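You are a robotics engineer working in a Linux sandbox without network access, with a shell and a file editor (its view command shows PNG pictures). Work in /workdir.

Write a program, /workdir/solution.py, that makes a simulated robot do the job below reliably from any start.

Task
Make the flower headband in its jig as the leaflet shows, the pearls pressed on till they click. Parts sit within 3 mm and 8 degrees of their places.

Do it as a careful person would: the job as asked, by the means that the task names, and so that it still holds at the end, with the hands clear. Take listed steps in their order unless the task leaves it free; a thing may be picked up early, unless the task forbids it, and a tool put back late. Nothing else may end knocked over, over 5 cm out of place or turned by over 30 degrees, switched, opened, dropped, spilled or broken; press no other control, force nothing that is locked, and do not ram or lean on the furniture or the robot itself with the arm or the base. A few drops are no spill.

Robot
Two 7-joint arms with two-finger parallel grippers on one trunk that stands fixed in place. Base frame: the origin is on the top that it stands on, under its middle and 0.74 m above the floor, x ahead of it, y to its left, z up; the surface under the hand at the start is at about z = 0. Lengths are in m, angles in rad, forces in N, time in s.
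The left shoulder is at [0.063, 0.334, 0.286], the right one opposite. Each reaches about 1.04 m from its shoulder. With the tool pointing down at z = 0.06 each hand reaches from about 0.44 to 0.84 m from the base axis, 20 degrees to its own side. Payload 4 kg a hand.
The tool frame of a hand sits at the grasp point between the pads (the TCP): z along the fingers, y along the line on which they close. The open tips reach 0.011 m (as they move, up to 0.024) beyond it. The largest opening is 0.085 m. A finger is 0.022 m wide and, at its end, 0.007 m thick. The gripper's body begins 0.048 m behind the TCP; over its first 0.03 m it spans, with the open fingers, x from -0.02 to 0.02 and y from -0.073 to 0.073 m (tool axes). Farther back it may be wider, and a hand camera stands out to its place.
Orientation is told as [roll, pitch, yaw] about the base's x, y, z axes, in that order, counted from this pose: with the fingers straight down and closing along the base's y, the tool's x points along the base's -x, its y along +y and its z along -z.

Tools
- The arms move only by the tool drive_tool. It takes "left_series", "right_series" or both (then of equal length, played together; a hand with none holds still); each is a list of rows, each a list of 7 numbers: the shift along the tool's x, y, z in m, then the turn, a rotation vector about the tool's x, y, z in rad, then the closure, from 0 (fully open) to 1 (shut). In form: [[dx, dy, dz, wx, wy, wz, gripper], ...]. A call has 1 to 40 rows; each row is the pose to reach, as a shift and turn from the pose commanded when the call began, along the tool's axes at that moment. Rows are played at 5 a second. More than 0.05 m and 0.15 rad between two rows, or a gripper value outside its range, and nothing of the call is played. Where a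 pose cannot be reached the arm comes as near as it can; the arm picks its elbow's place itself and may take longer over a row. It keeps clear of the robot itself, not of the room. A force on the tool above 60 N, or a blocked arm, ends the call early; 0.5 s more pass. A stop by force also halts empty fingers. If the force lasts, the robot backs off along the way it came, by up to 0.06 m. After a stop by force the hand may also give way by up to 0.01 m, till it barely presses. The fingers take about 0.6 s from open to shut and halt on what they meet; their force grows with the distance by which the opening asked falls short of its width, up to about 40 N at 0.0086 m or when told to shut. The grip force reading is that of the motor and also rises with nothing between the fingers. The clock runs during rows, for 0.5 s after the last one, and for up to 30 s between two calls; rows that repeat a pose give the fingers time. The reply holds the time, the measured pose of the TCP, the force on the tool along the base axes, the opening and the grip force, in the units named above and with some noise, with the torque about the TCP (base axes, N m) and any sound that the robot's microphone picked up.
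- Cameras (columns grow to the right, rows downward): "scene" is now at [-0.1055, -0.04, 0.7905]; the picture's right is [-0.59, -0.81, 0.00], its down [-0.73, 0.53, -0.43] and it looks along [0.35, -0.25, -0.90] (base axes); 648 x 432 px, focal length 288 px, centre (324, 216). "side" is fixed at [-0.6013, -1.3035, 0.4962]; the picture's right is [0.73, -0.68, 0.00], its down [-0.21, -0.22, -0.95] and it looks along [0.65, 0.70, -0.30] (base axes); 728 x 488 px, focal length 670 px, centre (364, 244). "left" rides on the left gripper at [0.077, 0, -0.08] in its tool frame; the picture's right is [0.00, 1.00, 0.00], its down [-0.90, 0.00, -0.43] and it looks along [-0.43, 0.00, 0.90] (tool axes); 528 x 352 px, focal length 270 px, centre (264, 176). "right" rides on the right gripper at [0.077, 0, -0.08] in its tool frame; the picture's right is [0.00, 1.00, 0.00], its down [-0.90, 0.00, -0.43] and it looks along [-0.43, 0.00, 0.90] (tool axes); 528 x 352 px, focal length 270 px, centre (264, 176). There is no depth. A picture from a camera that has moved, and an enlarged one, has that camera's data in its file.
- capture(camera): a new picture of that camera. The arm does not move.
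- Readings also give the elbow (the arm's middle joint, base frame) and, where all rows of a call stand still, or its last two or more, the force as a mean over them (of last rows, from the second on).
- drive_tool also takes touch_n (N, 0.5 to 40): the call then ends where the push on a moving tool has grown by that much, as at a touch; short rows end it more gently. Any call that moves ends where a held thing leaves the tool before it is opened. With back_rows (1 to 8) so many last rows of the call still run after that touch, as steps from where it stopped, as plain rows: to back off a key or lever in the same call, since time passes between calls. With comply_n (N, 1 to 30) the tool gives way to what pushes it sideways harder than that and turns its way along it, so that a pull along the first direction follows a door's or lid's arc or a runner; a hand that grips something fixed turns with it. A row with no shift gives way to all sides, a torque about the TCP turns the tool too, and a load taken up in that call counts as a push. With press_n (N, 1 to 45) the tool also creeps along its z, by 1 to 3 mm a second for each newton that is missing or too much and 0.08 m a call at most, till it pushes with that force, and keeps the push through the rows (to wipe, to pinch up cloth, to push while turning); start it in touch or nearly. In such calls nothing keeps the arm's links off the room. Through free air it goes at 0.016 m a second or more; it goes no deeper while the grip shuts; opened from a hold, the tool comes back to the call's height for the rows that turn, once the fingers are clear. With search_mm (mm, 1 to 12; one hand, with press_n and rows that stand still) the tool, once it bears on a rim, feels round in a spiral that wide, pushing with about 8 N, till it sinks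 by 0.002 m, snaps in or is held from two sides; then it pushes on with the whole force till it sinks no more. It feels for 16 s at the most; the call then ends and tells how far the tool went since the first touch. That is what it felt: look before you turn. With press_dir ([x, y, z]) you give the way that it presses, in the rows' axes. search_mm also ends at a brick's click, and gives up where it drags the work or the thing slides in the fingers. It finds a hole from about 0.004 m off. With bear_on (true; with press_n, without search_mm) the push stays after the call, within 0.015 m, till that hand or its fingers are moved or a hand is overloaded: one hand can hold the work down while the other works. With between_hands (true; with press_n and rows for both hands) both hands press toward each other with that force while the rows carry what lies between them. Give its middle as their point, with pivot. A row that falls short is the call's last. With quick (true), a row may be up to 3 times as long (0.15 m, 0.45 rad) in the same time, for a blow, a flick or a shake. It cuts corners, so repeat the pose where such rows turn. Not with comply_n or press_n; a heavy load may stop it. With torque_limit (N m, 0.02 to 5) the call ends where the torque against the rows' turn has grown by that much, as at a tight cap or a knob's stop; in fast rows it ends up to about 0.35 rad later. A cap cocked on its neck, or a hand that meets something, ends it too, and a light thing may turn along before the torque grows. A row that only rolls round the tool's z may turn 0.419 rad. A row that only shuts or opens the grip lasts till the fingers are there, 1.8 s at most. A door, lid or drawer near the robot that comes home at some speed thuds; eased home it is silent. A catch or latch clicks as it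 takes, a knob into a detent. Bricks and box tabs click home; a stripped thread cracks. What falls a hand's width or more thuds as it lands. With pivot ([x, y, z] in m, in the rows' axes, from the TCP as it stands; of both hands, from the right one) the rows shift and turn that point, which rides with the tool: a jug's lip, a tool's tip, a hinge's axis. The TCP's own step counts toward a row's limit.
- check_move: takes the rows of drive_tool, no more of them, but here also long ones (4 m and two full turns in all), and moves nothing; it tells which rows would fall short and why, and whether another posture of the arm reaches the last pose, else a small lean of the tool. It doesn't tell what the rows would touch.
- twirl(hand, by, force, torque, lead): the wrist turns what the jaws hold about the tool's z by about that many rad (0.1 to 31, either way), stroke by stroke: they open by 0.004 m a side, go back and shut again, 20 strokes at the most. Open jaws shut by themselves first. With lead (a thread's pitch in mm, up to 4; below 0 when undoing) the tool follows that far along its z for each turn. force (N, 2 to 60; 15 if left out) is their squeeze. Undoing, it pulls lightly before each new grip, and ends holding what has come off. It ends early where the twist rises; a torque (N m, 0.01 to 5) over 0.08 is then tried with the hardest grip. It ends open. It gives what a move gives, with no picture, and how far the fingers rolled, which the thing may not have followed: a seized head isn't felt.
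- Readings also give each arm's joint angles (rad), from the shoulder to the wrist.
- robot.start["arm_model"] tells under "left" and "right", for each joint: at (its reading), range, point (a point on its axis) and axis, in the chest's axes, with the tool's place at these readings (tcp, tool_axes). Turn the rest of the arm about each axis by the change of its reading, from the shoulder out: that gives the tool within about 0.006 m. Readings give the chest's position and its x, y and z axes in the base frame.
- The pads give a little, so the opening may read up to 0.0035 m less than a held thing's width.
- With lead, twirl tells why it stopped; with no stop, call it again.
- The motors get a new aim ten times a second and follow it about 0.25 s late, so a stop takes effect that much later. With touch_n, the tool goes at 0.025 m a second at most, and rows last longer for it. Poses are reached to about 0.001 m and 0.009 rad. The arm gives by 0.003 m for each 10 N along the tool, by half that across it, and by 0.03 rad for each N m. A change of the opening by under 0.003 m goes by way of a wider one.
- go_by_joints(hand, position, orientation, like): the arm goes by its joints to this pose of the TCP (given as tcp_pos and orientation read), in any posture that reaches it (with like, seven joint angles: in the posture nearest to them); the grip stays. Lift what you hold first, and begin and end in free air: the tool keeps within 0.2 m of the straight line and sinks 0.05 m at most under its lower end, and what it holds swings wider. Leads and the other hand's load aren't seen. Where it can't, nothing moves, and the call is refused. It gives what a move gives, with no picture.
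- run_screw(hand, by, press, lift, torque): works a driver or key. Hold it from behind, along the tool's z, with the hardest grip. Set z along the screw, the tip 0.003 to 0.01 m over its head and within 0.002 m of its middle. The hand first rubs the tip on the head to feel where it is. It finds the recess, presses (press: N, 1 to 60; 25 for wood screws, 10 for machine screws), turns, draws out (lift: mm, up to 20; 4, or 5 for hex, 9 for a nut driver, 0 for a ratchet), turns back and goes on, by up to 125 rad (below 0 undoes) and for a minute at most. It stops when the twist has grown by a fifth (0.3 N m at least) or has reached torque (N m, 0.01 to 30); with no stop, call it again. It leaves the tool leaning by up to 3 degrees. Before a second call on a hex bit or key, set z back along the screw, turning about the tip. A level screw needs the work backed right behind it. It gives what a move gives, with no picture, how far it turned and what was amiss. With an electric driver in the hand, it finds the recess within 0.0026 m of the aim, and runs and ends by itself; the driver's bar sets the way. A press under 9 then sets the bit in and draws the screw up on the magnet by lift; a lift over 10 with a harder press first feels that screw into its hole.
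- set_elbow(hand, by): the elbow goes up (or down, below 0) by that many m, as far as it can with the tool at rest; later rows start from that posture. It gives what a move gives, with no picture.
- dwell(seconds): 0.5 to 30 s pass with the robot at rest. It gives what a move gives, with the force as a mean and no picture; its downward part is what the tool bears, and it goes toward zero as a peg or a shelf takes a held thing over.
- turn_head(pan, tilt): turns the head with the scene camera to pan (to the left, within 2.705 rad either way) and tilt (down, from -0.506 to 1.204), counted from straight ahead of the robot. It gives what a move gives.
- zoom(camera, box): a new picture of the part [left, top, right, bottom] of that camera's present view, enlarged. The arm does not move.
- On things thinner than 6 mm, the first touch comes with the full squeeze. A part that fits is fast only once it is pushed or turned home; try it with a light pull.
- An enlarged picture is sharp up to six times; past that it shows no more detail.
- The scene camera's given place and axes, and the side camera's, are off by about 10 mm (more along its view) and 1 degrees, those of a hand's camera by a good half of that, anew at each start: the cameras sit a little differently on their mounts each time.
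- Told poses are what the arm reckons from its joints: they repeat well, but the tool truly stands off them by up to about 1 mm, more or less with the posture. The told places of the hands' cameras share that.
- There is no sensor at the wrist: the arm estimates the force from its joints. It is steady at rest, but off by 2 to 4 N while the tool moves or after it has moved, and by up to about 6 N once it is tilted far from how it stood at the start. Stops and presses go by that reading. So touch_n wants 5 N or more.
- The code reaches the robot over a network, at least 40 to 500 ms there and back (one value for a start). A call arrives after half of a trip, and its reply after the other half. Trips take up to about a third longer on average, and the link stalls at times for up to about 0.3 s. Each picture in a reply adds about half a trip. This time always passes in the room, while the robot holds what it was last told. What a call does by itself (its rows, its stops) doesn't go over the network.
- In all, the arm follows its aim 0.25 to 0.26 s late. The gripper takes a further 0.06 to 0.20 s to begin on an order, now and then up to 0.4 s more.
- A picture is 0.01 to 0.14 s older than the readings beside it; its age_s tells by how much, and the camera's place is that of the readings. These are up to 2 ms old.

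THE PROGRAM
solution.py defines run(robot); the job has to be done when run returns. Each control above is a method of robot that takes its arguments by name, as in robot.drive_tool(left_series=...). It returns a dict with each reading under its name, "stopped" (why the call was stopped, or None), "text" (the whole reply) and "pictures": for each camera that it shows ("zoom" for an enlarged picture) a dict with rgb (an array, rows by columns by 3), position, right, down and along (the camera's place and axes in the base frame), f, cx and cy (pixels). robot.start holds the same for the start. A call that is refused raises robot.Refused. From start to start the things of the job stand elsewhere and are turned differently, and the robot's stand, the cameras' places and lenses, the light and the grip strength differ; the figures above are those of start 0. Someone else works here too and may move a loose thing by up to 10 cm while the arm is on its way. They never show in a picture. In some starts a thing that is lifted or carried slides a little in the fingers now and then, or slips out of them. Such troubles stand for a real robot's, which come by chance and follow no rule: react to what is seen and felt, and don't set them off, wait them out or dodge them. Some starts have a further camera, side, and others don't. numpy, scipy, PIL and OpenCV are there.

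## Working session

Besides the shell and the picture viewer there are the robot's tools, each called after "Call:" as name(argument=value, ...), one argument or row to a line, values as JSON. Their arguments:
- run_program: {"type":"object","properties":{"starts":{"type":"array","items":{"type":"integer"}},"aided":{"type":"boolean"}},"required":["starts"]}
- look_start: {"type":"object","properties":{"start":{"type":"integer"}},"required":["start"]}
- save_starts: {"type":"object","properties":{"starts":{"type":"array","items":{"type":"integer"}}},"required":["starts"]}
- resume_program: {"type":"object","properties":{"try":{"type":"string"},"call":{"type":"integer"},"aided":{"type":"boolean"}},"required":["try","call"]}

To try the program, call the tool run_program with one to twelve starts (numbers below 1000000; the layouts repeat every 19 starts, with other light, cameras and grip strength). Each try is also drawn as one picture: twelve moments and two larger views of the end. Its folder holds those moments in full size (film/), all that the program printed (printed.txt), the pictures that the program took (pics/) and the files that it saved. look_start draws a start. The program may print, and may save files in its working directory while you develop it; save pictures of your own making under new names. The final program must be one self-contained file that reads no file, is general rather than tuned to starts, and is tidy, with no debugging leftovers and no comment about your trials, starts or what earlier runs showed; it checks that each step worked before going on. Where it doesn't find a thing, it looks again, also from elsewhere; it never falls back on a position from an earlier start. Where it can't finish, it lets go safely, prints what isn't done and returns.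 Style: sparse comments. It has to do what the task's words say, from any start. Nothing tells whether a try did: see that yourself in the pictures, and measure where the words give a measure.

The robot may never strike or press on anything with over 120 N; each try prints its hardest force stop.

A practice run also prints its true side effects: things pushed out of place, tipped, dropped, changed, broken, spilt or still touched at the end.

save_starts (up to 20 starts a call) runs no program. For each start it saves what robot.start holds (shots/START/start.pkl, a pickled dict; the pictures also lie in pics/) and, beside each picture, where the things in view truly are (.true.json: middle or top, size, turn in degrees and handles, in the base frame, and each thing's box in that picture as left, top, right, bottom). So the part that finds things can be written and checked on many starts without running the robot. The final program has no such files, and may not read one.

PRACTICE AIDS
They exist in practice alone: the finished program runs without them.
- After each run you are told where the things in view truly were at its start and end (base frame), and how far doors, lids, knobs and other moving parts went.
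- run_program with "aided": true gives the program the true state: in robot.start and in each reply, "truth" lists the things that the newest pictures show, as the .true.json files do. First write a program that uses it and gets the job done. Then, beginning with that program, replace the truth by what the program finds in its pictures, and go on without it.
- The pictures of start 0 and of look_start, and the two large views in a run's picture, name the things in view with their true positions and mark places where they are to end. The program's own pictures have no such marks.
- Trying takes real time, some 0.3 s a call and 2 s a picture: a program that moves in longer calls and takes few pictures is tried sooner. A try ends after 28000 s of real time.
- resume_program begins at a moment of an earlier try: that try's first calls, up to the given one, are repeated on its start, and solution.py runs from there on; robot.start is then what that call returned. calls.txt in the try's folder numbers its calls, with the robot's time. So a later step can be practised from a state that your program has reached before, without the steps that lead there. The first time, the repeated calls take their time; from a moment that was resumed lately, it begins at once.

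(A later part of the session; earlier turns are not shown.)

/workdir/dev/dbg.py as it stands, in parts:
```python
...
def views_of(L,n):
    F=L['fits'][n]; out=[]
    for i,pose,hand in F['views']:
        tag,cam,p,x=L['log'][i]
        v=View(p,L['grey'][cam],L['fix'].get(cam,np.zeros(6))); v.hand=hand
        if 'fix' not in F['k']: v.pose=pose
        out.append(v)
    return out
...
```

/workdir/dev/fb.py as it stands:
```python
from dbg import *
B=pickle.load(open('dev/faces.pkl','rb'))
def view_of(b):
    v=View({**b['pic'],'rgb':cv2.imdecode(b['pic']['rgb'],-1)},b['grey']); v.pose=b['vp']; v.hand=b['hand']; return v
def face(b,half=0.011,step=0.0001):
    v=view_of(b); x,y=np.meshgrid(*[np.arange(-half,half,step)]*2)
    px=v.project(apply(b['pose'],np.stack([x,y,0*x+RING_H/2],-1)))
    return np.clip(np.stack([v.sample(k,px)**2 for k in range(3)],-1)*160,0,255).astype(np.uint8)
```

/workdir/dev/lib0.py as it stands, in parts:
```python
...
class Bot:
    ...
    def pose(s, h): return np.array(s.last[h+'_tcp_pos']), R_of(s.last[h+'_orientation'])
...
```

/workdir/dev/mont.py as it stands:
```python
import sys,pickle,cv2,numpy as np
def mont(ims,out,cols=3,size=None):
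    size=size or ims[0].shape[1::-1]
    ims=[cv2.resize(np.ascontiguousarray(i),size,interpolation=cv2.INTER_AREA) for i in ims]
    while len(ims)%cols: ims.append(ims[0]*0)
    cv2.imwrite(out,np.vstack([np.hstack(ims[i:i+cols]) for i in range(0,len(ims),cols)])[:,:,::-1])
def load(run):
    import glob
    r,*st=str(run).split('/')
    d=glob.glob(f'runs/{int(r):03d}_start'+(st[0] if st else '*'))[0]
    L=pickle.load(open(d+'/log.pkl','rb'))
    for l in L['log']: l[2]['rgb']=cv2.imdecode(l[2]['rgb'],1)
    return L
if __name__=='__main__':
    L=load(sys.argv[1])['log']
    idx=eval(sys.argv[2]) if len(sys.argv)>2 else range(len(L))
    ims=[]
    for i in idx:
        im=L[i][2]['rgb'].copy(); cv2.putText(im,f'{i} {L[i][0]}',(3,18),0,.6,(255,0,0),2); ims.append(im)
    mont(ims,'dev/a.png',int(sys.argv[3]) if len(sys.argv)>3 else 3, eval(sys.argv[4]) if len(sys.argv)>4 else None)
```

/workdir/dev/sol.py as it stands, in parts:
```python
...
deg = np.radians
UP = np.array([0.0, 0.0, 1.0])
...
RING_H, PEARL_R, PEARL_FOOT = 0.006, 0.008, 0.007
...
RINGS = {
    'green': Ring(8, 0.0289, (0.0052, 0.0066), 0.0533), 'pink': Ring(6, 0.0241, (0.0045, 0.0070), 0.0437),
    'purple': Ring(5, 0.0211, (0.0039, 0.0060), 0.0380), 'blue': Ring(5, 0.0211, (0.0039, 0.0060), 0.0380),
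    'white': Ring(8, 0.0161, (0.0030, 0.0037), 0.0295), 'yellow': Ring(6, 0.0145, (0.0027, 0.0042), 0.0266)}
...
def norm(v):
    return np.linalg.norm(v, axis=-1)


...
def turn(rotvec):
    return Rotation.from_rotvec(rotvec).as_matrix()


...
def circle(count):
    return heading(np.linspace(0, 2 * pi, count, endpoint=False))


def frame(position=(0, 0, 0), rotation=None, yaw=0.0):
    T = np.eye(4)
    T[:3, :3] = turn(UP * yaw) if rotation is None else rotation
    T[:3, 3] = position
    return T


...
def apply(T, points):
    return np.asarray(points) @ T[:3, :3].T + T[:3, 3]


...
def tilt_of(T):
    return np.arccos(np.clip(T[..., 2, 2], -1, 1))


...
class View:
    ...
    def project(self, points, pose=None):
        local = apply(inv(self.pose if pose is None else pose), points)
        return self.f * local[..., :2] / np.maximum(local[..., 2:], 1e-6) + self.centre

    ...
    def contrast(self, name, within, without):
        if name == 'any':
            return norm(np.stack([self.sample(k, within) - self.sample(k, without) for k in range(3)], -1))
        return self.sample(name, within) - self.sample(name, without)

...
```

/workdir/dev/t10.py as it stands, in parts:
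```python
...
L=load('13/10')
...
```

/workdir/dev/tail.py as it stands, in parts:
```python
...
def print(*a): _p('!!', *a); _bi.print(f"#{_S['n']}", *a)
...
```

View /workdir/dev/a.png

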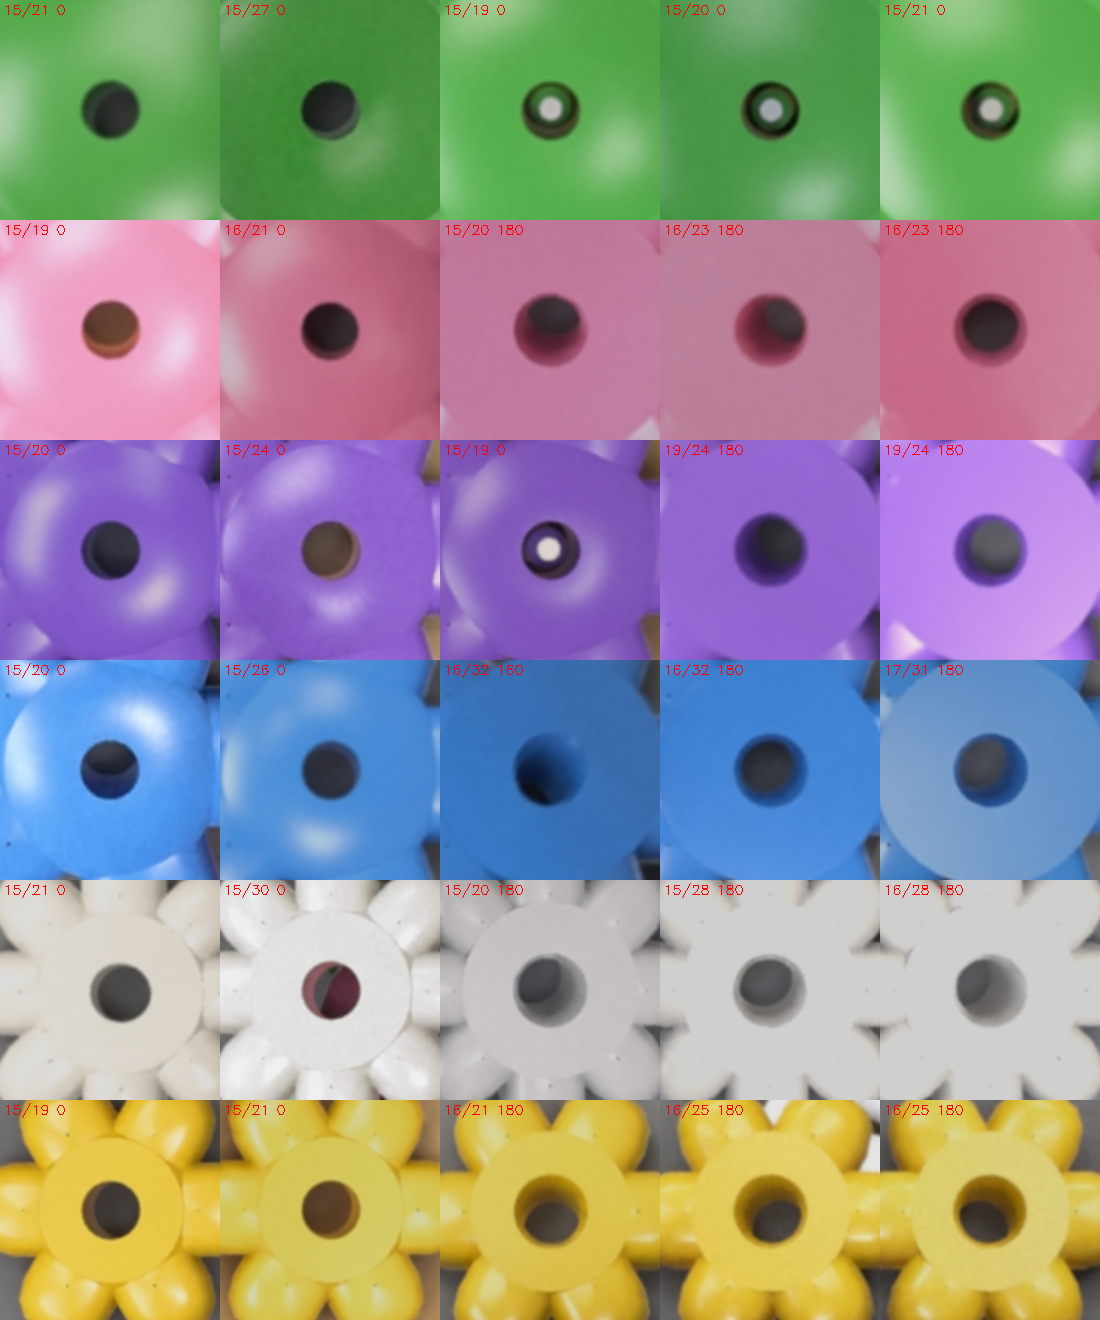

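```bash
cd /workdir; export OMP_NUM_THREADS=1; cat > dev/y4.py <<'E'
from fb import *
R=[]
for b in B:
    v=view_of(b)
    inner,middle,outer=(v.project(apply(b['pose'],r*circle(36)+UP*RING_H/2)) for r in (0.0024,0.0033,0.0041))
    a,c=np.median(v.contrast('any',middle,outer)),np.median(v.contrast('any',inner,outer))
    R.append((b['tilt']>90,a/c,a,c,b['r'],b['n'],b['kind'],b['tilt']))
for fl in (False,True):
    S=sorted([r for r in R if r[0]==fl],key=lambda r:r[1]*(1 if fl else -1))
    print(fl,len(S),np.percentile([r[1] for r in S],[5,50,95]))
    for r in S[:8]: print('  ',np.round(r[1:4],3),*r[4:])
E
python3 dev/y4.py
```

```text
False 455 [0.01 0.02 0.11]
   [0.77 0.02 0.03] 17/24 1460 yellow 31
   [0.71 0.04 0.05] 17/24 1693 yellow 30
   [0.7  0.07 0.1 ] 19/25 480 yellow 90
   [0.7  0.01 0.02] 17/24 1927 yellow 28
   [0.66 0.05 0.08] 19/21 14 yellow 90
   [0.62 0.   0.  ] 17/21 462 white 32
   [0.58 0.01 0.02] 17/24 1227 yellow 23
   [0.55 0.   0.01] 16/21 76 white 30
True 42 [0.29 0.59 0.77]
   [0.06 0.02 0.32] 19/32 786 white 180
   [0.28 0.28 0.99] 19/35 29 white 180
   [0.29 0.28 0.99] 19/35 31 white 180
   [0.29 0.29 0.98] 19/35 27 white 180
   [0.3  0.28 0.94] 19/35 35 white 180
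   [0.33 0.32 0.98] 19/35 33 white 180
   [0.42 0.28 0.67] 15/28 78 white 180
   [0.43 0.31 0.72] 19/32 1016 white 180
```

```bash
cd /workdir; export OMP_NUM_THREADS=1; cat >> dev/y4.py <<'E'
print('flat only')
for fl in (False,True):
    S=sorted([r for r,b in zip(R,B) if r[0]==fl and tilt_of(b['pose'])<deg(6)],key=lambda r:r[1]*(1 if fl else -1))
    print(fl,len(S))
    for r in S[:8]: print('  ',np.round(r[1:4],3),*r[4:])
ims=[]
for r,b in zip(R,B):
    if (r[4],r[5]) in [('19/32',786),('17/24',1460),('17/21',462),('19/25',480),('19/35',29)]:
        im=face(b).copy(); cv2.putText(im,f"{b['r']} {b['tilt']} {np.degrees(tilt_of(b['pose'])):.0f}",(3,14),0,.45,(255,0,0),1); ims.append(im)
mont(ims,'dev/a.png',5)
E
python3 dev/y4.py | tail -19
```

```text
flat only
False 386
   [0.26 0.08 0.3 ] 16/33 22 blue 21
   [0.24 0.08 0.35] 17/31 255 blue 23
   [0.22 0.04 0.19] 17/27 271 green 0
   [0.2  0.04 0.2 ] 17/27 291 green 0
   [0.19 0.04 0.2 ] 17/27 277 green 0
   [0.18 0.04 0.2 ] 17/27 284 green 0
   [0.15 0.03 0.21] 17/27 274 green 0
   [0.13 0.07 0.54] 17/21 242 blue 21
True 39
   [0.28 0.28 0.99] 19/35 29 white 180
   [0.29 0.28 0.99] 19/35 31 white 180
   [0.29 0.29 0.98] 19/35 27 white 180
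   [0.3  0.28 0.94] 19/35 35 white 180
   [0.33 0.32 0.98] 19/35 33 white 180
   [0.42 0.28 0.67] 15/28 78 white 180
   [0.43 0.31 0.72] 19/32 1016 white 180
   [0.44 0.37 0.84] 16/32 736 white 180
```

View /workdir/dev/a.png

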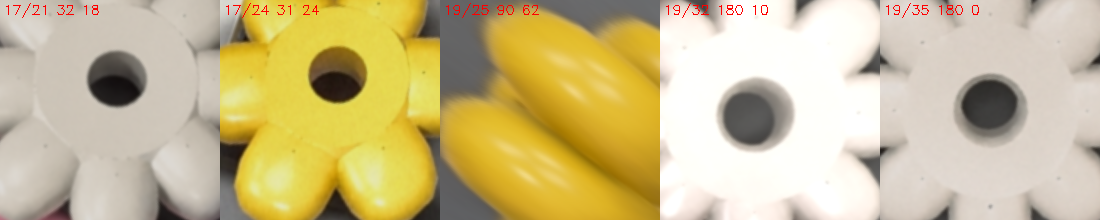

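```bash
cd /workdir; export OMP_NUM_THREADS=1; cat > dev/y4.py <<'E'
from fb import *
def sc(v,pose,r):
    near=np.array([(x,y,0) for x in range(-6,7) for y in range(-6,7)])[:,None]*0.00025+UP*RING_H/2
    i,o=(v.project(apply(pose,near+(r+d)*circle(36))) for d in (-0.0003,0.0003))
    return np.percentile(v.contrast('any',i,o),20,axis=1).max()
R=[]
for b in B:
    v=view_of(b)
    if abs(b['tilt']-90)<30: continue
    a,c=sc(v,b['pose'],0.00365),sc(v,b['pose'],0.0029)
    R.append((b['tilt']>90,a/c,a,c,b['r'],b['n'],b['kind'],b['tilt']))
for fl in (False,True):
    S=sorted([r for r in R if r[0]==fl],key=lambda r:r[1]*(1 if fl else -1))
    print(fl,len(S),np.percentile([r[1] for r in S],[5,50,95]),np.percentile([r[2] for r in S],[0,5,50,95,100]))
    for r in S[:6]: print('  ',np.round(r[1:4],3),*r[4:])
E
python3 dev/y4.py
```

```text
False 451 [0.01 0.02 0.09] [0.   0.   0.01 0.04 0.06]
   [1.14 0.   0.  ] 17/21 462 white 32
   [1.05 0.01 0.01] 17/24 1460 yellow 31
   [1.05 0.01 0.01] 17/24 1927 yellow 28
   [0.96 0.01 0.01] 17/24 1693 yellow 30
   [0.95 0.01 0.01] 17/24 1227 yellow 23
   [0.81 0.   0.  ] 16/21 76 white 30
True 42 [0.7  1.55 2.47] [0.09 0.22 0.29 0.41 0.52]
   [0.62 0.22 0.36] 19/35 31 white 180
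   [0.69 0.22 0.31] 19/35 29 white 180
   [0.7  0.23 0.34] 19/35 27 white 180
   [0.71 0.23 0.33] 19/35 33 white 180
   [0.8  0.24 0.3 ] 19/35 35 white 180
   [0.86 0.24 0.28] 16/23 95 pink 180
```

```bash
cd /workdir; export OMP_NUM_THREADS=1; cat > dev/y5.py <<'E'
from dbg import *
import glob
FLIP=frame(rotation=turn([pi,0,0]))
def sc(v,pose,r):
    near=np.array([(x,y,0) for x in range(-6,7) for y in range(-6,7)])[:,None]*0.00025+UP*RING_H/2
    i,o=(v.project(apply(pose,near+(r+d)*circle(36))) for d in (-0.0003,0.0003))
    return np.percentile(v.contrast('any',i,o),20,axis=1).max()
ims=[]
for d in sorted(glob.glob('runs/01[79]_*')):
    r=f"{int(d[5:8])}/{d.split('start')[1]}"; L=load(r); groups={}
    for n,F in enumerate(L['fits']):
        if F['kind'] in RINGS and len(F['views'])>1 and F['spread'] is not None: groups.setdefault(tuple(v[0] for v in F['views']),[]).append(n)
    for g,ns in groups.items():
        n=max(ns,key=lambda n:L['fits'][n]['out'][1]); F=L['fits'][n]; pose=F['out'][0]
        if F['out'][1]<0.6 or abs(pose[2,2])>0.5: continue
        out=[]
        for v in views_of(L,n):
            c=pose[:3,2]@(v.eye-pose[:3,3])/norm(v.eye-pose[:3,3]); P=pose if c>0 else pose@FLIP
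            out.append(f"{c:+.2f}:{sc(v,P,.00365):.2f}/{sc(v,P,.0029):.2f}")
        print(r,F['kind'],*out)
E
python3 dev/y5.py
```

```text
17/28 white +0.21:0.01/0.02 -0.04:0.01/0.02 +0.43:0.01/0.03 -0.13:0.02/0.02
17/32 white +0.12:0.01/0.02 +0.10:0.02/0.03 +0.34:0.01/0.04 -0.38:0.06/0.03
19/19 yellow +0.26:0.05/0.05 +0.35:0.05/0.03 +0.18:0.02/0.02 -0.45:0.01/0.09
19/21 yellow +0.20:0.04/0.03 +0.37:0.05/0.04 +0.10:0.02/0.02 -0.40:0.01/0.08
19/21 yellow +0.23:0.04/0.03 +0.36:0.04/0.03 +0.12:0.01/0.01 -0.40:0.01/0.08
19/21 yellow -0.21:0.04/0.04 -0.38:0.05/0.04 -0.09:0.02/0.02 +0.39:0.02/0.08
19/24 purple +0.27:0.03/0.03 +0.37:0.04/0.03 +0.00:0.02/0.03 -0.40:0.01/0.06
19/25 yellow -0.25:0.05/0.05 -0.28:0.05/0.05 -0.13:0.03/0.03 +0.40:0.01/0.07
19/25 yellow +0.23:0.04/0.03 +0.31:0.06/0.05 +0.11:0.02/0.02 -0.44:0.01/0.09
19/25 yellow +0.24:0.04/0.03 +0.32:0.05/0.05 +0.11:0.03/0.02 -0.44:0.01/0.09
19/33 white +0.26:0.05/0.04 -0.12:0.01/0.02 +0.44:0.06/0.05 -0.31:0.01/0.02
19/33 white -0.27:0.03/0.05 +0.22:0.01/0.03 -0.45:0.03/0.05 +0.23:0.01/0.03
```

```bash
cd /workdir; export OMP_NUM_THREADS=1; cat dev/lg.sh; sh dev/lg.sh 19/27 110 140 170; grep -n "slipped" -B8 runs/019_start19/log.txt | cut -c1-150 | sed 's/q=\[.*//' 
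```

```text
# usage: lg.sh run/start from to  (call numbers)
r=${1%/*}; s=${1#*/}
awk -v a=$2 -v b=$3 '/^  #[0-9]+/{n=substr($1,2)+0} n>=a&&n<=b' runs/$(printf %03d $r)_start$s/log.txt | sed -E 's/ q=\[[^]]*\] el=\[[^]]*\]//; s/ +/ /g; s/the force on the tool changed by as much as was asked; the commanded pose now lies on the line.*/TOUCH/; s/-0\. /0 /g' | cut -c1-${4:-210}
 #110 t=153.3 r n=12 p=[ 278.4 -368.7 145.4] w=85.1 F=[0.7, 1.5, -1.4] 
 #111 t=156.4 r n=11 p=[ 154. -645.1 146. ] w=85.1 F=[0.4, 2.8, -0.4] 
 #112 pic 30 right inspect
 #113 pic 31 right inspect
 fit22 inspect pink p=[ 148.2 -669. 22.72] yaw=5.4 tilt=0.0 d=[-1.35 -0.71 5.72] [0 0. 0.11] shares=[1.0, 1.0, 1.0] | truth d=[ 1.2 -1. -0.28] yaw=-115.0 tilt=0
 plan right lean=12 hold=[ 1.36 4.2 20.76] w=0.0437 twist=147->136
 #116 t=162.4 r n=18 p=[ 144.8 -641.1 125.6] w=56.3 F=[0.2, 1.5, 0.4] 
 #117 t=166.7 r n=18 p=[ 150. -665.3 106.9] w=56.3 F=[-1.7, -0.2, -0.1] 
 #118 pic 32 right grasp
 fit23 grasp pink p=[ 148.19 -669.09 23. ] yaw=5.4 tilt=0.0 d=[-0.02 -0.09 0. ] [0 0. -0.06] shares=[0.99, 0.99, 0.99] | truth d=[ 1.19 -1.09 0. ] yaw=-115.0 tilt=0
 #119 t=168.5 r n=3 p=[ 148.9 -665.5 76.6] w=56.3 F=[-1.6, 1.2, -2.0] 
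 err=[-0.21 -0.29 0.15] [-0.14 -0.03 -0.11]
 #120 t=169.8 r n=3 p=[ 148.9 -664.8 64.6] w=56.3 F=[-0.6, 1.5, -3.5] 
 err=[-0.21 0.41 0.15] [0.35 0.31 0.28]
 #121 t=171.7 r n=6 p=[ 148.9 -665.3 46.2] w=56.3 F=[-1.0, 2.1, -0.7] {'touch_n': 8} 
 err=[-0.21 -0.09 -0.25] [-0.02 0.08 -0.11]
 #122 t=173.4 r n=3 p=[ 151.2 -665. 49.4] w=36.3 F=[1.9, 3.6, 8.4] 
 #123 t=175.9 r n=3 p=[ 152.3 -664.8 49.8] w=56.1 F=[-1.8, 0.9, -0.8] 
!! trouble pink the fingers did not get it
 #124 t=177.6 r n=5 p=[ 148.8 -665.2 106.7] w=56.1 F=[-1.7, 2.6, -0.8] 
 err=[-0.31 0.01 0.25] [-0.19 -0.2 0.17]
 #126 t=181.0 r n=11 p=[ 114.5 -678.9 148.1] w=85.1 F=[-2.1, 3.4, -0.4] 
 #127 pic 33 right inspect
 #128 pic 34 right inspect
 fit24 inspect pink p=[ 146.48 -669.18 22.93] yaw=8.6 tilt=0.0 d=[ 1.21 -0.57 5.93] [0 0 0.05] shares=[0.94, 0.94, 0.94] | truth d=[ 0.48 -1.18 -0.07] yaw=-112.0 tilt=0
 plan right lean=18 hold=[-2.14 -6.57 21.27] w=0.0437 twist=-18->-138
 #131 t=187.4 r n=19 p=[ 145. -676.5 106.7] w=56.1 F=[-1.2, 2.7, -1.7] 
 #132 pic 35 right grasp
 fit25 grasp pink p=[ 146.37 -668.62 23. ] yaw=8.6 tilt=0.0 d=[-0.03 0.57 0. ] [ 0. 0 0.09] shares=[1.0, 1.0, 1.0] | truth d=[ 0.37 -0.62 0. ] yaw=-112.0 tilt=0
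 #133 t=189.2 r n=3 p=[ 144.9 -675.9 76.9] w=56.1 F=[-0.6, 1.2, -0.8] 
 err=[-0.3 0 -0.04] [ 0.09 0.07 -0.08]
 #134 t=190.4 r n=3 p=[ 145.9 -676. 65.1] w=56.1 F=[-0.1, 0.3, -1.0] 
 err=[ 0.7 -0.1 0.16] [ 0.09 0.18 -0.08]
 #135 t=192.3 r n=6 p=[ 145.4 -676. 46.7] w=56.1 F=[0.3, 1.4, -0.1] {'touch_n': 8} 
 err=[ 0.2 -0.1 -0.24] [ 0.09 0.18 -0.08]
 #136 t=194.2 r n=3 p=[ 145.2 -678.3 49.7] w=34.3 F=[0.3, -1.1, 6.2] 
 #137 t=196.4 r n=3 p=[ 145.2 -678.2 49.9] w=56.1 F=[-0.6, 1.0, 0.0] 
!! trouble pink the fingers did not get it
 #138 t=198.1 r n=5 p=[ 144.9 -676.6 106.8] w=56.1 F=[-1.2, 4.5, -3.2] 
 err=[-0.3 -0.7 -0.14] [0.07 0.18 0.03]
 #140 t=200.2 r n=5 p=[ 146.7 -634.2 148.7] w=84.7 F=[-1.2, 1.9, -2.5] 
451-  #179 t=274.3 r n=3 p=[ 265.8 -468.5   67.8] w=38.4 F=[2.1, 0.6, -0.3] 
452-      err=[ 0.1   0.11 -0.3 ] [ 0.04 -0.22  0.11]
453-  #180 t=275.6 r n=3 p=[ 265.5 -468.6   55.6] w=38.4 F=[0.8, -0.5, -1.3] 
454-      err=[-0.2   0.01 -0.5 ] [-0.07  0.12 -0.21]
455-  #181 t=277.6 r n=6 p=[ 265.6 -467.9   38.2] w=38.4 F=[0.8, -1.3, 0.9] 
456-      err=[-0.1   0.71  0.1 ] [-0.07  0.12 -0.21]
457-  #182 t=279.6 r n=3 p=[ 266.7 -468.7   40.3] w=25.8 F=[2.7, -1.5, 3.4] 
458-  #183 t=281.1 r n=4 p=[ 266.3 -468.3   43.7] w=18.0 F=[1.8, -0.5, -1.3] 
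459:!! trouble yellow it slipped out of the fingers
```

```bash
cd /workdir; for d in runs/016_* runs/017_*; do grep -A2 "dragged pearl" $d/printed.txt | grep "dragged pearl\|found pearl" | sed "s#^#${d:5} #; s/, off [^)]*//; s/  */ /g"; done | cut -c1-130 | head -50
```

```text
016_start24 #495 dragged pearl at [ 24.24 -46.55 8.1 ] tilt 95 (true 86) way [-0.51 0.86 -0. ]
016_start24 #519 found pearl at [ 22.49 -44.71 8.22] tilt 70 (true 96)
016_start24 #610 dragged pearl at [ 22.71 -44.53 7.95] tilt 85 (true 144) way [ 0.26 -0.96 0. ]
016_start24 #634 found pearl at [ 11.06 -50.87 8.25] tilt 135 (true 133)
016_start24 #640 dragged pearl at [ 11.06 -50.87 8.25] tilt 135 (true 120) way [-0.26 0.96 -0. ]
016_start24 #664 found pearl at [ 8.02 -46.6 8.33] tilt 95 (true 96)
016_start24 #670 dragged pearl at [ 8.02 -46.6 8.33] tilt 95 (true 47) way [-0.01 1. -0. ]
016_start24 #694 found pearl at [ 3.34 -31.71 7. ] tilt 0 (true 0)
016_start25 #901 dragged pearl at [21.1 46.47 7.83] tilt 130 (true 92) way [-0.5 -0.87 0. ]
016_start25 #927 found pearl at [18.54 40.21 8.15] tilt 65 (true 100)
016_start25 #933 dragged pearl at [18.54 40.21 8.15] tilt 65 (true 31) way [-0.5 -0.87 0. ]
016_start25 #959 found pearl at [ 9.84 29.79 7. ] tilt 0 (true 0)
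016_start28 #401 dragged pearl at [44.56 9.34 7. ] tilt 0 (true 141) way [-0.97 0.26 0. ]
016_start28 #425 found pearl at [41.45 10.24 6.93] tilt 130 (true 133)
016_start28 #431 dragged pearl at [41.45 10.24 6.93] tilt 130 (true 133) way [-0.97 0.26 0. ]
016_start28 #455 found pearl at [35.44 11.31 7.22] tilt 145 (true 133)
016_start28 #461 dragged pearl at [35.44 11.31 7.22] tilt 145 (true 100) way [-1. 0. 0.]
016_start28 #485 found pearl at [27.53 10.21 7.65] tilt 100 (true 100)
016_start28 #511 found pearl at [-7.64 -0.99 7.37] tilt 100 (true 96)
016_start30 #480 dragged pearl at [116.97 236.51 7. ] tilt 0 (true 0) way [-0.5 -0.87 0. ]
016_start30 #556 dragged pearl at [ 41.46 -12.24 7.23] tilt 105 (true 66) way [-0.97 -0.26 -0. ]
016_start30 #581 found pearl at [42.55 5.8 7.26] tilt 130 (true 133)
016_start30 #587 dragged pearl at [42.55 5.8 7.26] tilt 130 (true 131) way [-1. 0. -0.]
016_start30 #612 found pearl at [39.93 4.28 6.86] tilt 130 (true 133)
016_start30 #618 dragged pearl at [39.93 4.28 6.86] tilt 130 (true 102) way [-1. 0. -0.]
016_start30 #643 found pearl at [32.85 6.28 7.31] tilt 75 (true 96)
016_start30 #675 found pearl at [-10.64 1.4 7.69] tilt 135 (true 133)
016_start31 #614 dragged pearl at [ 38.98 104.99 -5. ] tilt 0 (true 97) way [ 0. 1. -0.]
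016_start31 #717 found pearl at [ 38.72 113.42 -4.74] tilt 95 (true 96)
016_start31 #743 found pearl at [-9.61 1.79 7.16] tilt 70 (true 100)
016_start34 #561 dragged pearl at [ 65.67 -31.14 26.06] tilt 0 (true 99) way [-0.97 0.26 -0. ]
016_start34 #587 found pearl at [ 59.74 -28.09 24.34] tilt 110 (true 105)
016_start34 #593 dragged pearl at [ 59.74 -28.09 24.34] tilt 110 (true 0) way [-0.97 0.26 -0. ]
017_start19 #441 dragged pearl at [-28.76 25.18 8.08] tilt 97 (true 80) way [ 0.71 -0.71 0. ]
017_start19 #468 found pearl at [-26.23 17.09 8.19] tilt 93 (true 96)
017_start19 #474 dragged pearl at [-26.23 17.09 8.19] tilt 93 (true 58) way [ 0.86 -0.5 0. ]
017_start19 #501 found pearl at [-30.19 -0.34 7.72] tilt 132 (true 133)
017_start19 #531 found pearl at [-8.65 0.43 7.51] tilt 133 (true 133)
017_start19 #733 dragged pearl at [31.48 23.66 7.2 ] tilt 180 (true 180) way [-0.87 -0.5 -0. ]
017_start19 #787 found pearl at [15.59 13.97 6.79] tilt 180 (true 180)
017_start19 #832 found pearl at [-7.32 -3.71 8.17] tilt 99 (true 96)
017_start21 #882 dragged pearl at [38.3 35.18 7.36] tilt 163 (true 180) way [-0.71 -0.71 0. ]
017_start21 #932 found pearl at [34.8 31.34 6.39] tilt 180 (true 180)
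017_start21 #938 dragged pearl at [34.8 31.34 6.39] tilt 180 (true 180) way [-0.71 -0.71 0. ]
017_start21 #965 found pearl at [25.89 23.8 6.46] tilt 180 (true 180)
017_start21 #995 found pearl at [-8.03 0.53 6.37] tilt 180
017_start32 #424 dragged pearl at [102.63 -40.76 -5.04] tilt 133 (true 70) way [1. 0. 0.]
017_start32 #452 found pearl at [103.04 -44.41 -4.48] tilt 131 (true 133)
017_start32 #459 dragged pearl at [103.04 -44.41 -4.48] tilt 131 (true 77) way [0.97 0.26 0. ]
017_start32 #487 found pearl at [109.34 -42.61 -5. ] tilt 94 (true 96)
```

```bash
cd /workdir; export OMP_NUM_THREADS=1; awk '/== pearl/{f=1} f' runs/017_start21/log.txt | grep -E "^!!|plan|check:" | cut -c1-190 | sed 's/  */ /g' | tail -48; cat dev/x2.py | head -30
```

```text
!! found pearl at [-7.15 -2.03 7.54] tilt 96 (true 96, off [-0.07 0.65 -0.46])
 #1679 check: right hand would fall short: row 25, 26, 27, 28, 29, 30, 31, 32, 33, 34, 35, 36, 37, 38, 39, 40 (row 25: joint 1, 7 at its end (1 is at the shoulder); short by 0.003 m and 0.0
 #1680 check: right hand would fall short: row 27, 28, 29, 30, 31, 32, 33, 34, 35, 36, 37, 38, 39, 40 (row 27: joint 1, 7 at its end (1 is at the shoulder); short by 0.003 m and 0.052 rad; 
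 #1681 check: right hand would fall short: row 28, 29, 30, 31, 32, 33, 34, 35, 36, 37, 38, 39, 40 (row 28: joint 1, 7 at its end (1 is at the shoulder); short by 0.003 m and 0.052 rad; anot
 #1682 check: right hand would fall short: row 23, 24, 25, 26, 27, 28, 29, 30, 31, 32, 33, 34, 35, 36, 37, 38, 39, 40 (row 23: joint 1 at its end (1 is at the shoulder); short by 0.004 m an
 #1683 check: right hand would fall short: row 24, 25, 26, 27, 28, 29, 30, 31, 32, 33, 34, 35, 36, 37, 38, 39, 40 (row 24: joint 1 at its end (1 is at the shoulder); short by 0.004 m and 0.
 #1684 check: right hand would fall short: row 25, 26, 27, 28, 29, 30, 31, 32, 33, 34, 35, 36, 37, 38, 39, 40 (row 25: joint 1 at its end (1 is at the shoulder); short by 0.004 m and 0.052 
 #1685 check: right hand would fall short: row 21, 22, 23, 24, 25, 26, 27, 28, 29, 30, 31, 32, 33, 34, 35, 36, 37, 38, 39, 40 (row 21: joint 1 at its end (1 is at the shoulder); short by 0.
 #1686 check: right hand would fall short: row 23, 24, 25, 26, 27, 28, 29, 30, 31, 32, 33, 34, 35, 36, 37, 38, 39, 40 (row 23: joint 1 at its end (1 is at the shoulder); short by 0.002 m an
 #1687 check: right hand would fall short: row 23, 24, 25, 26, 27, 28, 29, 30, 31, 32, 33, 34, 35, 36, 37, 38, 39, 40 (row 23: joint 1 at its end (1 is at the shoulder); short by 0.002 m an
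 plan right lean=6 hold=[-2.88 -0.77 19.47] w=0.016 twist=-36->31
!! found pearl at [-8.85 0.68 7.63] tilt 97 (true 96, off [ 0.21 0.35 -0.37])
 plan right lean=6 hold=[-1.49 2.58 19.47] w=0.016 twist=-39->29
!! found pearl at [-7.43 -1.23 7.61] tilt 94 (true 96, off [-0.36 0.44 -0.39])
 #1748 check: right hand would fall short: row 7, 8, 9, 10, 11, 12, 13, 14, 15, 16, 17, 18, 19, 20, 21, 22, 23, 24, 25, 26, 27, 28, 29, 30, 31, 32, 33, 34, 35, 36, 37 (row 7: joint 1 at its
 #1749 check: right hand would fall short: row 7, 8, 9, 10, 11, 12, 13, 14, 15, 16, 17, 18, 19, 20, 21, 22, 23, 24, 25, 26, 27, 28, 29, 30, 31, 32, 33, 34, 35, 36, 37, 38, 39, 40 (row 7: jo
 #1750 check: right hand would fall short: row 16, 17, 18, 19, 20, 21, 22, 23, 24, 25, 26, 27, 28, 29, 30, 31, 32, 33, 34, 35, 36, 37 (row 16: joint 1 at its end (1 is at the shoulder); sho
 #1751 check: right hand would fall short: row 20, 21, 22, 23, 24, 25, 26, 27, 28, 29, 30, 31, 32, 33, 34, 35, 36, 37, 38, 39, 40 (row 20: joint 1 at its end (1 is at the shoulder); short b
 #1752 check: right hand would fall short: row 5, 6, 7, 8, 9, 10, 11, 12, 13, 14, 15, 16, 17, 18, 19, 20, 21, 22, 23, 24, 25, 26, 27, 28, 29, 30, 31, 32, 33, 34, 35, 36, 37, 38 (row 5: join
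 #1753 check: right hand would fall short: row 5, 6, 7, 8, 9, 10, 11, 12, 13, 14, 15, 16, 17, 18, 19, 20, 21, 22, 23, 24, 25, 26, 27, 28, 29, 30, 31, 32, 33, 34, 35, 36, 37, 38, 39, 40 (row
 plan right lean=6 hold=[ 2.58 1.49 19.47] w=0.016 twist=-39->29
!! found pearl at [-7.15 -0.89 7.42] tilt 95 (true 96, off [-0.08 0.78 -0.58])
 #1784 check: right hand would fall short: row 26, 27, 28, 29, 30, 31, 32, 33, 34, 35, 36, 37, 38, 39 (row 26: joint 1 at its end (1 is at the shoulder); short by 0.017 m and 0.105 rad; ano
 #1785 check: right hand would fall short: row 27, 28, 29, 30, 31, 32, 33, 34, 35, 36, 37, 38, 39, 40 (row 27: joint 1 at its end (1 is at the shoulder); short by 0.012 m and 0.122 rad; ano
 #1786 check: right hand would fall short: row 25, 26, 27, 28, 29, 30, 31, 32, 33, 34, 35, 36, 37, 38 (row 25: joint 1 at its end (1 is at the shoulder); short by 0.006 m and 0.052 rad; ano
 #1787 check: right hand would fall short: row 26, 27, 28, 29, 30, 31, 32, 33, 34, 35, 36, 37, 38, 39, 40 (row 26: joint 1 at its end (1 is at the shoulder); short by 0.004 m and 0.052 rad;
 #1788 check: right hand would fall short: row 26, 27, 28, 29, 30, 31, 32, 33, 34, 35, 36, 37, 38, 39 (row 26: joint 1 at its end (1 is at the shoulder); short by 0.012 m and 0.122 rad; ano
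 #1789 check: right hand would fall short: row 26, 27, 28, 29, 30, 31, 32, 33, 34, 35, 36, 37, 38, 39, 40 (row 26: joint 1 at its end (1 is at the shoulder); short by 0.01 m and 0.105 rad; 
 plan right lean=6 hold=[ 2.11 -2.11 19.47] w=0.016 twist=-41->26
!! found pearl at [-6.77 -0.01 7.5 ] tilt 96 (true 96, off [ 0.3 0.67 -0.5 ])
 #1820 check: right hand would fall short: row 33, 34, 35, 36, 37, 38, 39, 40 (row 33: joint 1 at its end (1 is at the shoulder); short by 0.003 m and 0.087 rad; another posture of the arm 
 #1821 check: right hand would fall short: row 33, 34, 35, 36, 37, 38, 39, 40 (row 33: joint 1 at its end (1 is at the shoulder); short by 0.002 m and 0.07 rad; another posture of the arm r
 #1822 check: right hand would fall short: row 33, 34, 35, 36, 37, 38, 39, 40 (row 33: joint 1 at its end (1 is at the shoulder); short by 0.005 m and 0.087 rad; another posture of the arm 
 #1823 check: right hand would fall short: row 33, 34, 35, 36, 37, 38, 39, 40 (row 33: joint 1, 7 at its end (1 is at the shoulder); short by 0.007 m and 0.14 rad; another posture of the ar
 #1824 check: right hand would fall short: row 33, 34, 35, 36, 37, 38, 39, 40 (row 33: joint 1 at its end (1 is at the shoulder); short by 0.001 m and 0.14 rad; another posture of the arm r
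 #1825 check: right hand would fall short: row 34, 35, 36, 37, 38, 39, 40 (row 34: joint 1 at its end (1 is at the shoulder); short by 0.003 m and 0.192 rad; another posture of the arm reac
 plan right lean=6 hold=[-1.49 -2.58 19.47] w=0.016 twist=-43->24
!! found pearl at [-7.68 3.23 7.61] tilt 94 (true 96, off [ 0.38 0.91 -0.39])
 #1856 check: right hand would fall short: row 25, 26, 27, 28, 29, 30, 31, 32, 33, 34, 35, 36, 37, 38, 39, 40 (row 25: joint 1, 7 at its end (1 is at the shoulder); short by 0.006 m and 0.1
 #1857 check: right hand would fall short: row 26, 27, 28, 29, 30, 31, 32, 33, 34, 35, 36, 37, 38, 39, 40 (row 26: joint 1, 7 at its end (1 is at the shoulder); short by 0.002 m and 0.052 r
 #1858 check: right hand would fall short: row 25, 26, 27, 28, 29, 30, 31, 32, 33, 34, 35, 36, 37, 38, 39, 40 (row 25: joint 1, 7 at its end (1 is at the shoulder); short by 0.012 m and 0.2
 #1859 check: right hand would fall short: row 26, 27, 28, 29, 30, 31, 32, 33, 34, 35, 36, 37, 38, 39, 40 (row 26: joint 1, 7 at its end (1 is at the shoulder); short by 0.007 m and 0.157 r
 #1860 check: right hand would fall short: row 23, 24, 25, 26, 27, 28, 29, 30, 31, 32, 33, 34, 35, 36, 37, 38, 39, 40 (row 23: joint 1, 7 at its end (1 is at the shoulder); short by 0.004 m
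 #1861 check: right hand would fall short: row 25, 26, 27, 28, 29, 30, 31, 32, 33, 34, 35, 36, 37, 38, 39, 40 (row 25: joint 1, 7 at its end (1 is at the shoulder); short by 0.004 m and 0.1
 plan right lean=6 hold=[-2.88 0.77 19.47] w=0.016 twist=-42->26
!! Stopped: the pearl part would not go on. Not done: pearl (middle)
!! SCORE ban 1.1/0/1/0; blu 1.5/0/-0/0; pur 0.5/0/-1/0; gre 0.9/0/1/0; yel 0.5/0/1/0; yel 0.5/0/-1/0; pin 0.9/0/1/0; whi 0.2/0/-0/0; pea 1.5/0/0/0; pea 0.5/0/0/0; pea 57.5/-6/0/0
!! END todo=1 real=3315s cpu=252s
from dbg import *
import time
class R:
    class Refused(Exception): pass
L=load('16/19'); r=R(); r.start=pickle.load(open('shots/19/start.pkl','rb')); job=Job(r)
job.room.jig,job.room.leaflet=L['jig'],L['leaflet']
a=job.arms[1]; a.jig=L['jig']; a.can_follow=lambda p:True; job.busy=a
F=[F for F in L['fits'] if F['who']=='inspect'][-1]; i=F['views'][0][0]-1; pose=F['out'][0]
v=View(L['log'][i][2],L['grey']['right'],L['fix']['right']); v.hand=F['views'][0][2]
a.look=lambda:v
S=bare_spots(v,pose); print(len(S))
im=np.clip(v.rgb*160,0,255).astype(np.uint8); im=cv2.resize(im,None,fx=2,fy=2)
def relay(kind,pose,arm,grip,place):
    g=L['jig']@place; print(pose[:3,3],g[:3,3],np.degrees(yaw_of(inv(pose)@g)),np.degrees(tilt_of(grip.hold@DOWN)))
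    for x,y in v.project(apply(g,band_outline()))*2: cv2.circle(im,(int(x),int(y)),3,(0,0,255),-1)
job.relay=relay; t0=time.time(); job.bring_nearer(pose); print(time.time()-t0)
mont([im],'dev/a.png',1)
```

```bash
cd /workdir; export OMP_NUM_THREADS=1; grep -E "^  #[0-9]+ t=.* r n" runs/017_start21/log.txt | awk 'NR%22==0' | sed -E 's/ w=.* q=/ q=/; s/\] \{.*/]/; s/ +/ /g' | cut -c1-130; grep "#1824 check" runs/017_start21/log.txt; python3 -c "
import pickle;s=pickle.load(open('shots/21/start.pkl','rb'));print(s['arm_model']['right']['range'],s['arm_model']['left']['range'])"
```

```text
 #51 t=78.4 r n=5 p=[ 270.1 -413. 99. ] q=[-0.93 0.39 -0.75 2.39 0.49 0.63 -0.17] el=[ 0.15 -0.46 0.68] 
 #104 t=156.0 r n=11 p=[ 305. -552.2 117. ] q=[-0.98 0.38 -0.31 2.15 0.19 0.65 -1.3 ] el=[ 0.14 -0.46 0.68] 
 #138 t=202.1 r n=6 p=[ 183. -561.7 142.8] q=[-1.24 0.17 -0.17 2.31 0.04 0.66 -1.06] el=[ 0.08 -0.4 0.7 ] 
 #174 t=247.5 r n=4 p=[ 192.8 -685.3 46.5] q=[-1.28 0.59 -0.09 2.07 0.11 0.48 -0.99] el=[ 0.12 -0.56 0.64] 
 #207 t=293.5 r n=10 p=[ 326.3 -527.9 56.9] q=[-0.66 0.5 -0.02 2.22 0.03 0.41 -1.58] el=[ 0.22 -0.46 0.65]
 #252 t=342.3 r n=6 p=[ 306.4 -358. 90.4] q=[-0.5 0.34 -0.32 2.4 0.01 0.45 -1.28] el=[ 0.18 -0.4 0.68] 
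 #319 t=407.2 r n=6 p=[ 264.8 -449.5 137.5] q=[-0.72 0.14 -0.21 2.39 0.05 0.62 -0.3 ] el=[ 0.1 -0.37 0.7 ] 
 #394 t=480.7 r n=6 p=[ 264.9 -336.1 131.1] q=[-0.23 0.16 -0.18 2.4 0.02 0.69 -0.23] el=[ 0.12 -0.35 0.7 ] 
 #464 t=547.8 r n=6 p=[ 267.7 -342.6 85.3] q=[-0.27 0.38 -0.2 2.37 0.07 0.61 -0.23] el=[ 0.21 -0.38 0.68] 
 #526 t=613.2 r n=13 p=[ 285.8 -377. 128.6] q=[-0.79 0.2 -0.65 2.41 0.21 0.59 1.54] el=[ 0.11 -0.39 0.7 ] 
 #562 t=658.0 r n=4 p=[ 99.2 -709.4 48.3] q=[-1.45 0.59 0.03 2.07 -0.04 0.48 1.31] el=[ 0.08 -0.56 0.64] 
 #617 t=715.7 r n=2 p=[ 325.8 -467.6 89. ] q=[-0.42 0.37 0.07 2.29 -0.04 0.48 0.21] el=[ 0.2 -0.4 0.68] 
 #672 t=770.4 r n=2 p=[ 347.6 -474.4 79.7] q=[-0.46 0.43 0.01 2.23 -0.01 0.48 0.38] el=[ 0.22 -0.41 0.67] 
 #721 t=835.5 r n=20 p=[ 292.9 -542.9 113.8] q=[-1.09 0.38 -0.44 2.2 0.28 0.61 1.75] el=[ 0.12 -0.47 0.68] 
 #785 t=933.1 r n=3 p=[ 289.1 -592.3 48.3] q=[-0.6 0.62 0.27 2.03 -0.14 0.67 -0.43] el=[ 0.26 -0.48 0.63] 
 #827 t=977.4 r n=11 p=[ 347.3 -475.3 62.8] q=[-0.26 0.48 0.28 2.25 -0.3 0.44 -0.79] el=[ 0.25 -0.39 0.66]
 #880 t=1041.0 r n=5 p=[ 303.5 -443.8 62.7] q=[-0.61 0.43 -0.21 2.4 0.26 0.33 0.96] el=[ 0.2 -0.43 0.67] 
 #938 t=1107.2 r n=12 p=[ 294.5 -453.8 49.2] q=[-0.24 0.47 0.33 2.44 -0.55 0.29 -1.29] el=[ 0.24 -0.38 0.66]
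 #991 t=1176.5 r n=20 p=[ 266.4 -477. 110.9] q=[-0.57 0.24 0.06 2.39 -0.03 0.51 0.14] el=[ 0.14 -0.39 0.69] 
 #1032 t=1240.6 r n=3 p=[ 266.6 -469.8 57.3] q=[-0.76 0.53 -0.48 2.37 0.77 0.58 0.17] el=[ 0.21 -0.48 0.65] 
 #1068 t=1296.4 r n=3 p=[ 308.7 -510. 94.9] q=[-1.03 0.48 -0.51 2.15 0.33 0.69 -0.48] el=[ 0.15 -0.5 0.66] 
 #1099 t=1337.3 r n=2 p=[ 441. -241.3 145.2] q=[-0.33 0.54 -0.8 1.92 0.49 0.9 -0.45] el=[ 0.26 -0.41 0.65] 
 #1154 t=1421.7 r n=4 p=[ 496.6 -230.9 145. ] q=[ 0.04 0.53 -0.27 1.74 0.18 0.89 -1.95] el=[ 0.27 -0.33 0.65] 
 #1192 t=1471.7 r n=12 p=[306.3 89.2 146.9] q=[ 0.66 0.66 -0.61 1.59 0.42 1.02 -2.18] el=[ 0.27 -0.18 0.62] 
 #1260 t=1561.5 r n=4 p=[ 347. -428. 145.8] q=[-0.71 0.28 -0.47 2.19 0.2 0.72 -0.68] el=[ 0.14 -0.41 0.69] 
 #1324 t=1645.0 r n=3 p=[ 468.9 -233.7 58.4] q=[-2.4 -0.75 -2.39 1.89 -0.57 0.76 1.9 ] el=[ 0.26 -0.12 0.59] 
 #1360 t=1701.8 r n=13 p=[ 259.6 -475. 94.4] q=[-2.84 -0.69 -1.8 2.33 -0.8 0.87 1.63] el=[ 0.32 -0.23 0.61] 
 #1401 t=1759.0 r n=5 p=[ 259.5 -474.5 99.5] q=[-2.82 -0.68 -1.77 2.33 -0.78 0.88 1.66] el=[ 0.31 -0.23 0.61] 
 #1462 t=1832.4 r n=13 p=[ 263.2 -472.4 99.3] q=[-2.91 -0.89 -1.56 2.33 -0.97 1.22 0.61] el=[ 0.38 -0.24 0.55] 
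 #1507 t=1889.4 r n=3 p=[ 263.1 -471.5 46.7] q=[-3. -1. -1.71 2.38 -1.15 1.15 0.77] el=[ 0.41 -0.27 0.51] 
 #1545 t=1946.7 r n=10 p=[ 259.5 -474.8 40.4] q=[-3.01 -0.76 -2.04 2.4 -1.02 0.7 1.81] el=[ 0.35 -0.28 0.59]
 #1601 t=2012.3 r n=17 p=[ 267.2 -477.6 111. ] q=[-2.8 -0.71 -1.62 2.36 -0.9 0.98 1.26] el=[ 0.32 -0.23 0.6 ] 
 #1655 t=2079.1 r n=6 p=[ 261.5 -470.4 39.3] q=[-3.02 -1.03 -1.71 2.4 -1.2 1.18 0.74] el=[ 0.42 -0.27 0.5 ]
 #1700 t=2137.9 r n=4 p=[ 258.9 -475. 66.9] q=[-2.94 -0.72 -1.92 2.37 -0.9 0.79 1.66] el=[ 0.33 -0.26 0.6 ] 
 #1736 t=2193.1 r n=4 p=[ 227.6 -484.6 144.8] q=[-2.77 -0.41 -1.62 2.38 -0.57 0.83 1.81] el=[ 0.21 -0.26 0.67] 
 #1794 t=2264.6 r n=3 p=[ 260.8 -471.8 69.5] q=[-2.98 -0.93 -1.65 2.37 -1.07 1.16 0.63] el=[ 0.4 -0.26 0.53] 
 #1835 t=2320.9 r n=5 p=[ 262. -472.9 94.3] q=[-2.94 -0.9 -1.56 2.34 -0.99 1.22 0.54] el=[ 0.38 -0.25 0.54] 
 #1877 t=2379.5 r n=3 p=[ 258.9 -474.5 39.7] q=[-2.99 -0.81 -1.98 2.39 -1.05 0.79 1.71] el=[ 0.36 -0.27 0.57] 
  #1824 check: right hand would fall short: row 33, 34, 35, 36, 37, 38, 39, 40 (row 33: joint 1 at its end (1 is at the shoulder); short by 0.001 m and 0.14 rad; another posture of the arm reaches the last pose)
[[-3.05433, 3.05433], [-2.19911, 2.19911], [-3.05433, 3.05433], [0.03491, 2.53073], [-3.05433, 3.05433], [-2.04204, 2.04204], [-3.05433, 3.05433]] [[-3.05433, 3.05433], [-2.19911, 2.19911], [-3.05433, 3.05433], [0.03491, 2.53073], [-3.05433, 3.05433], [-2.04204, 2.04204], [-3.05433, 3.05433]]
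```

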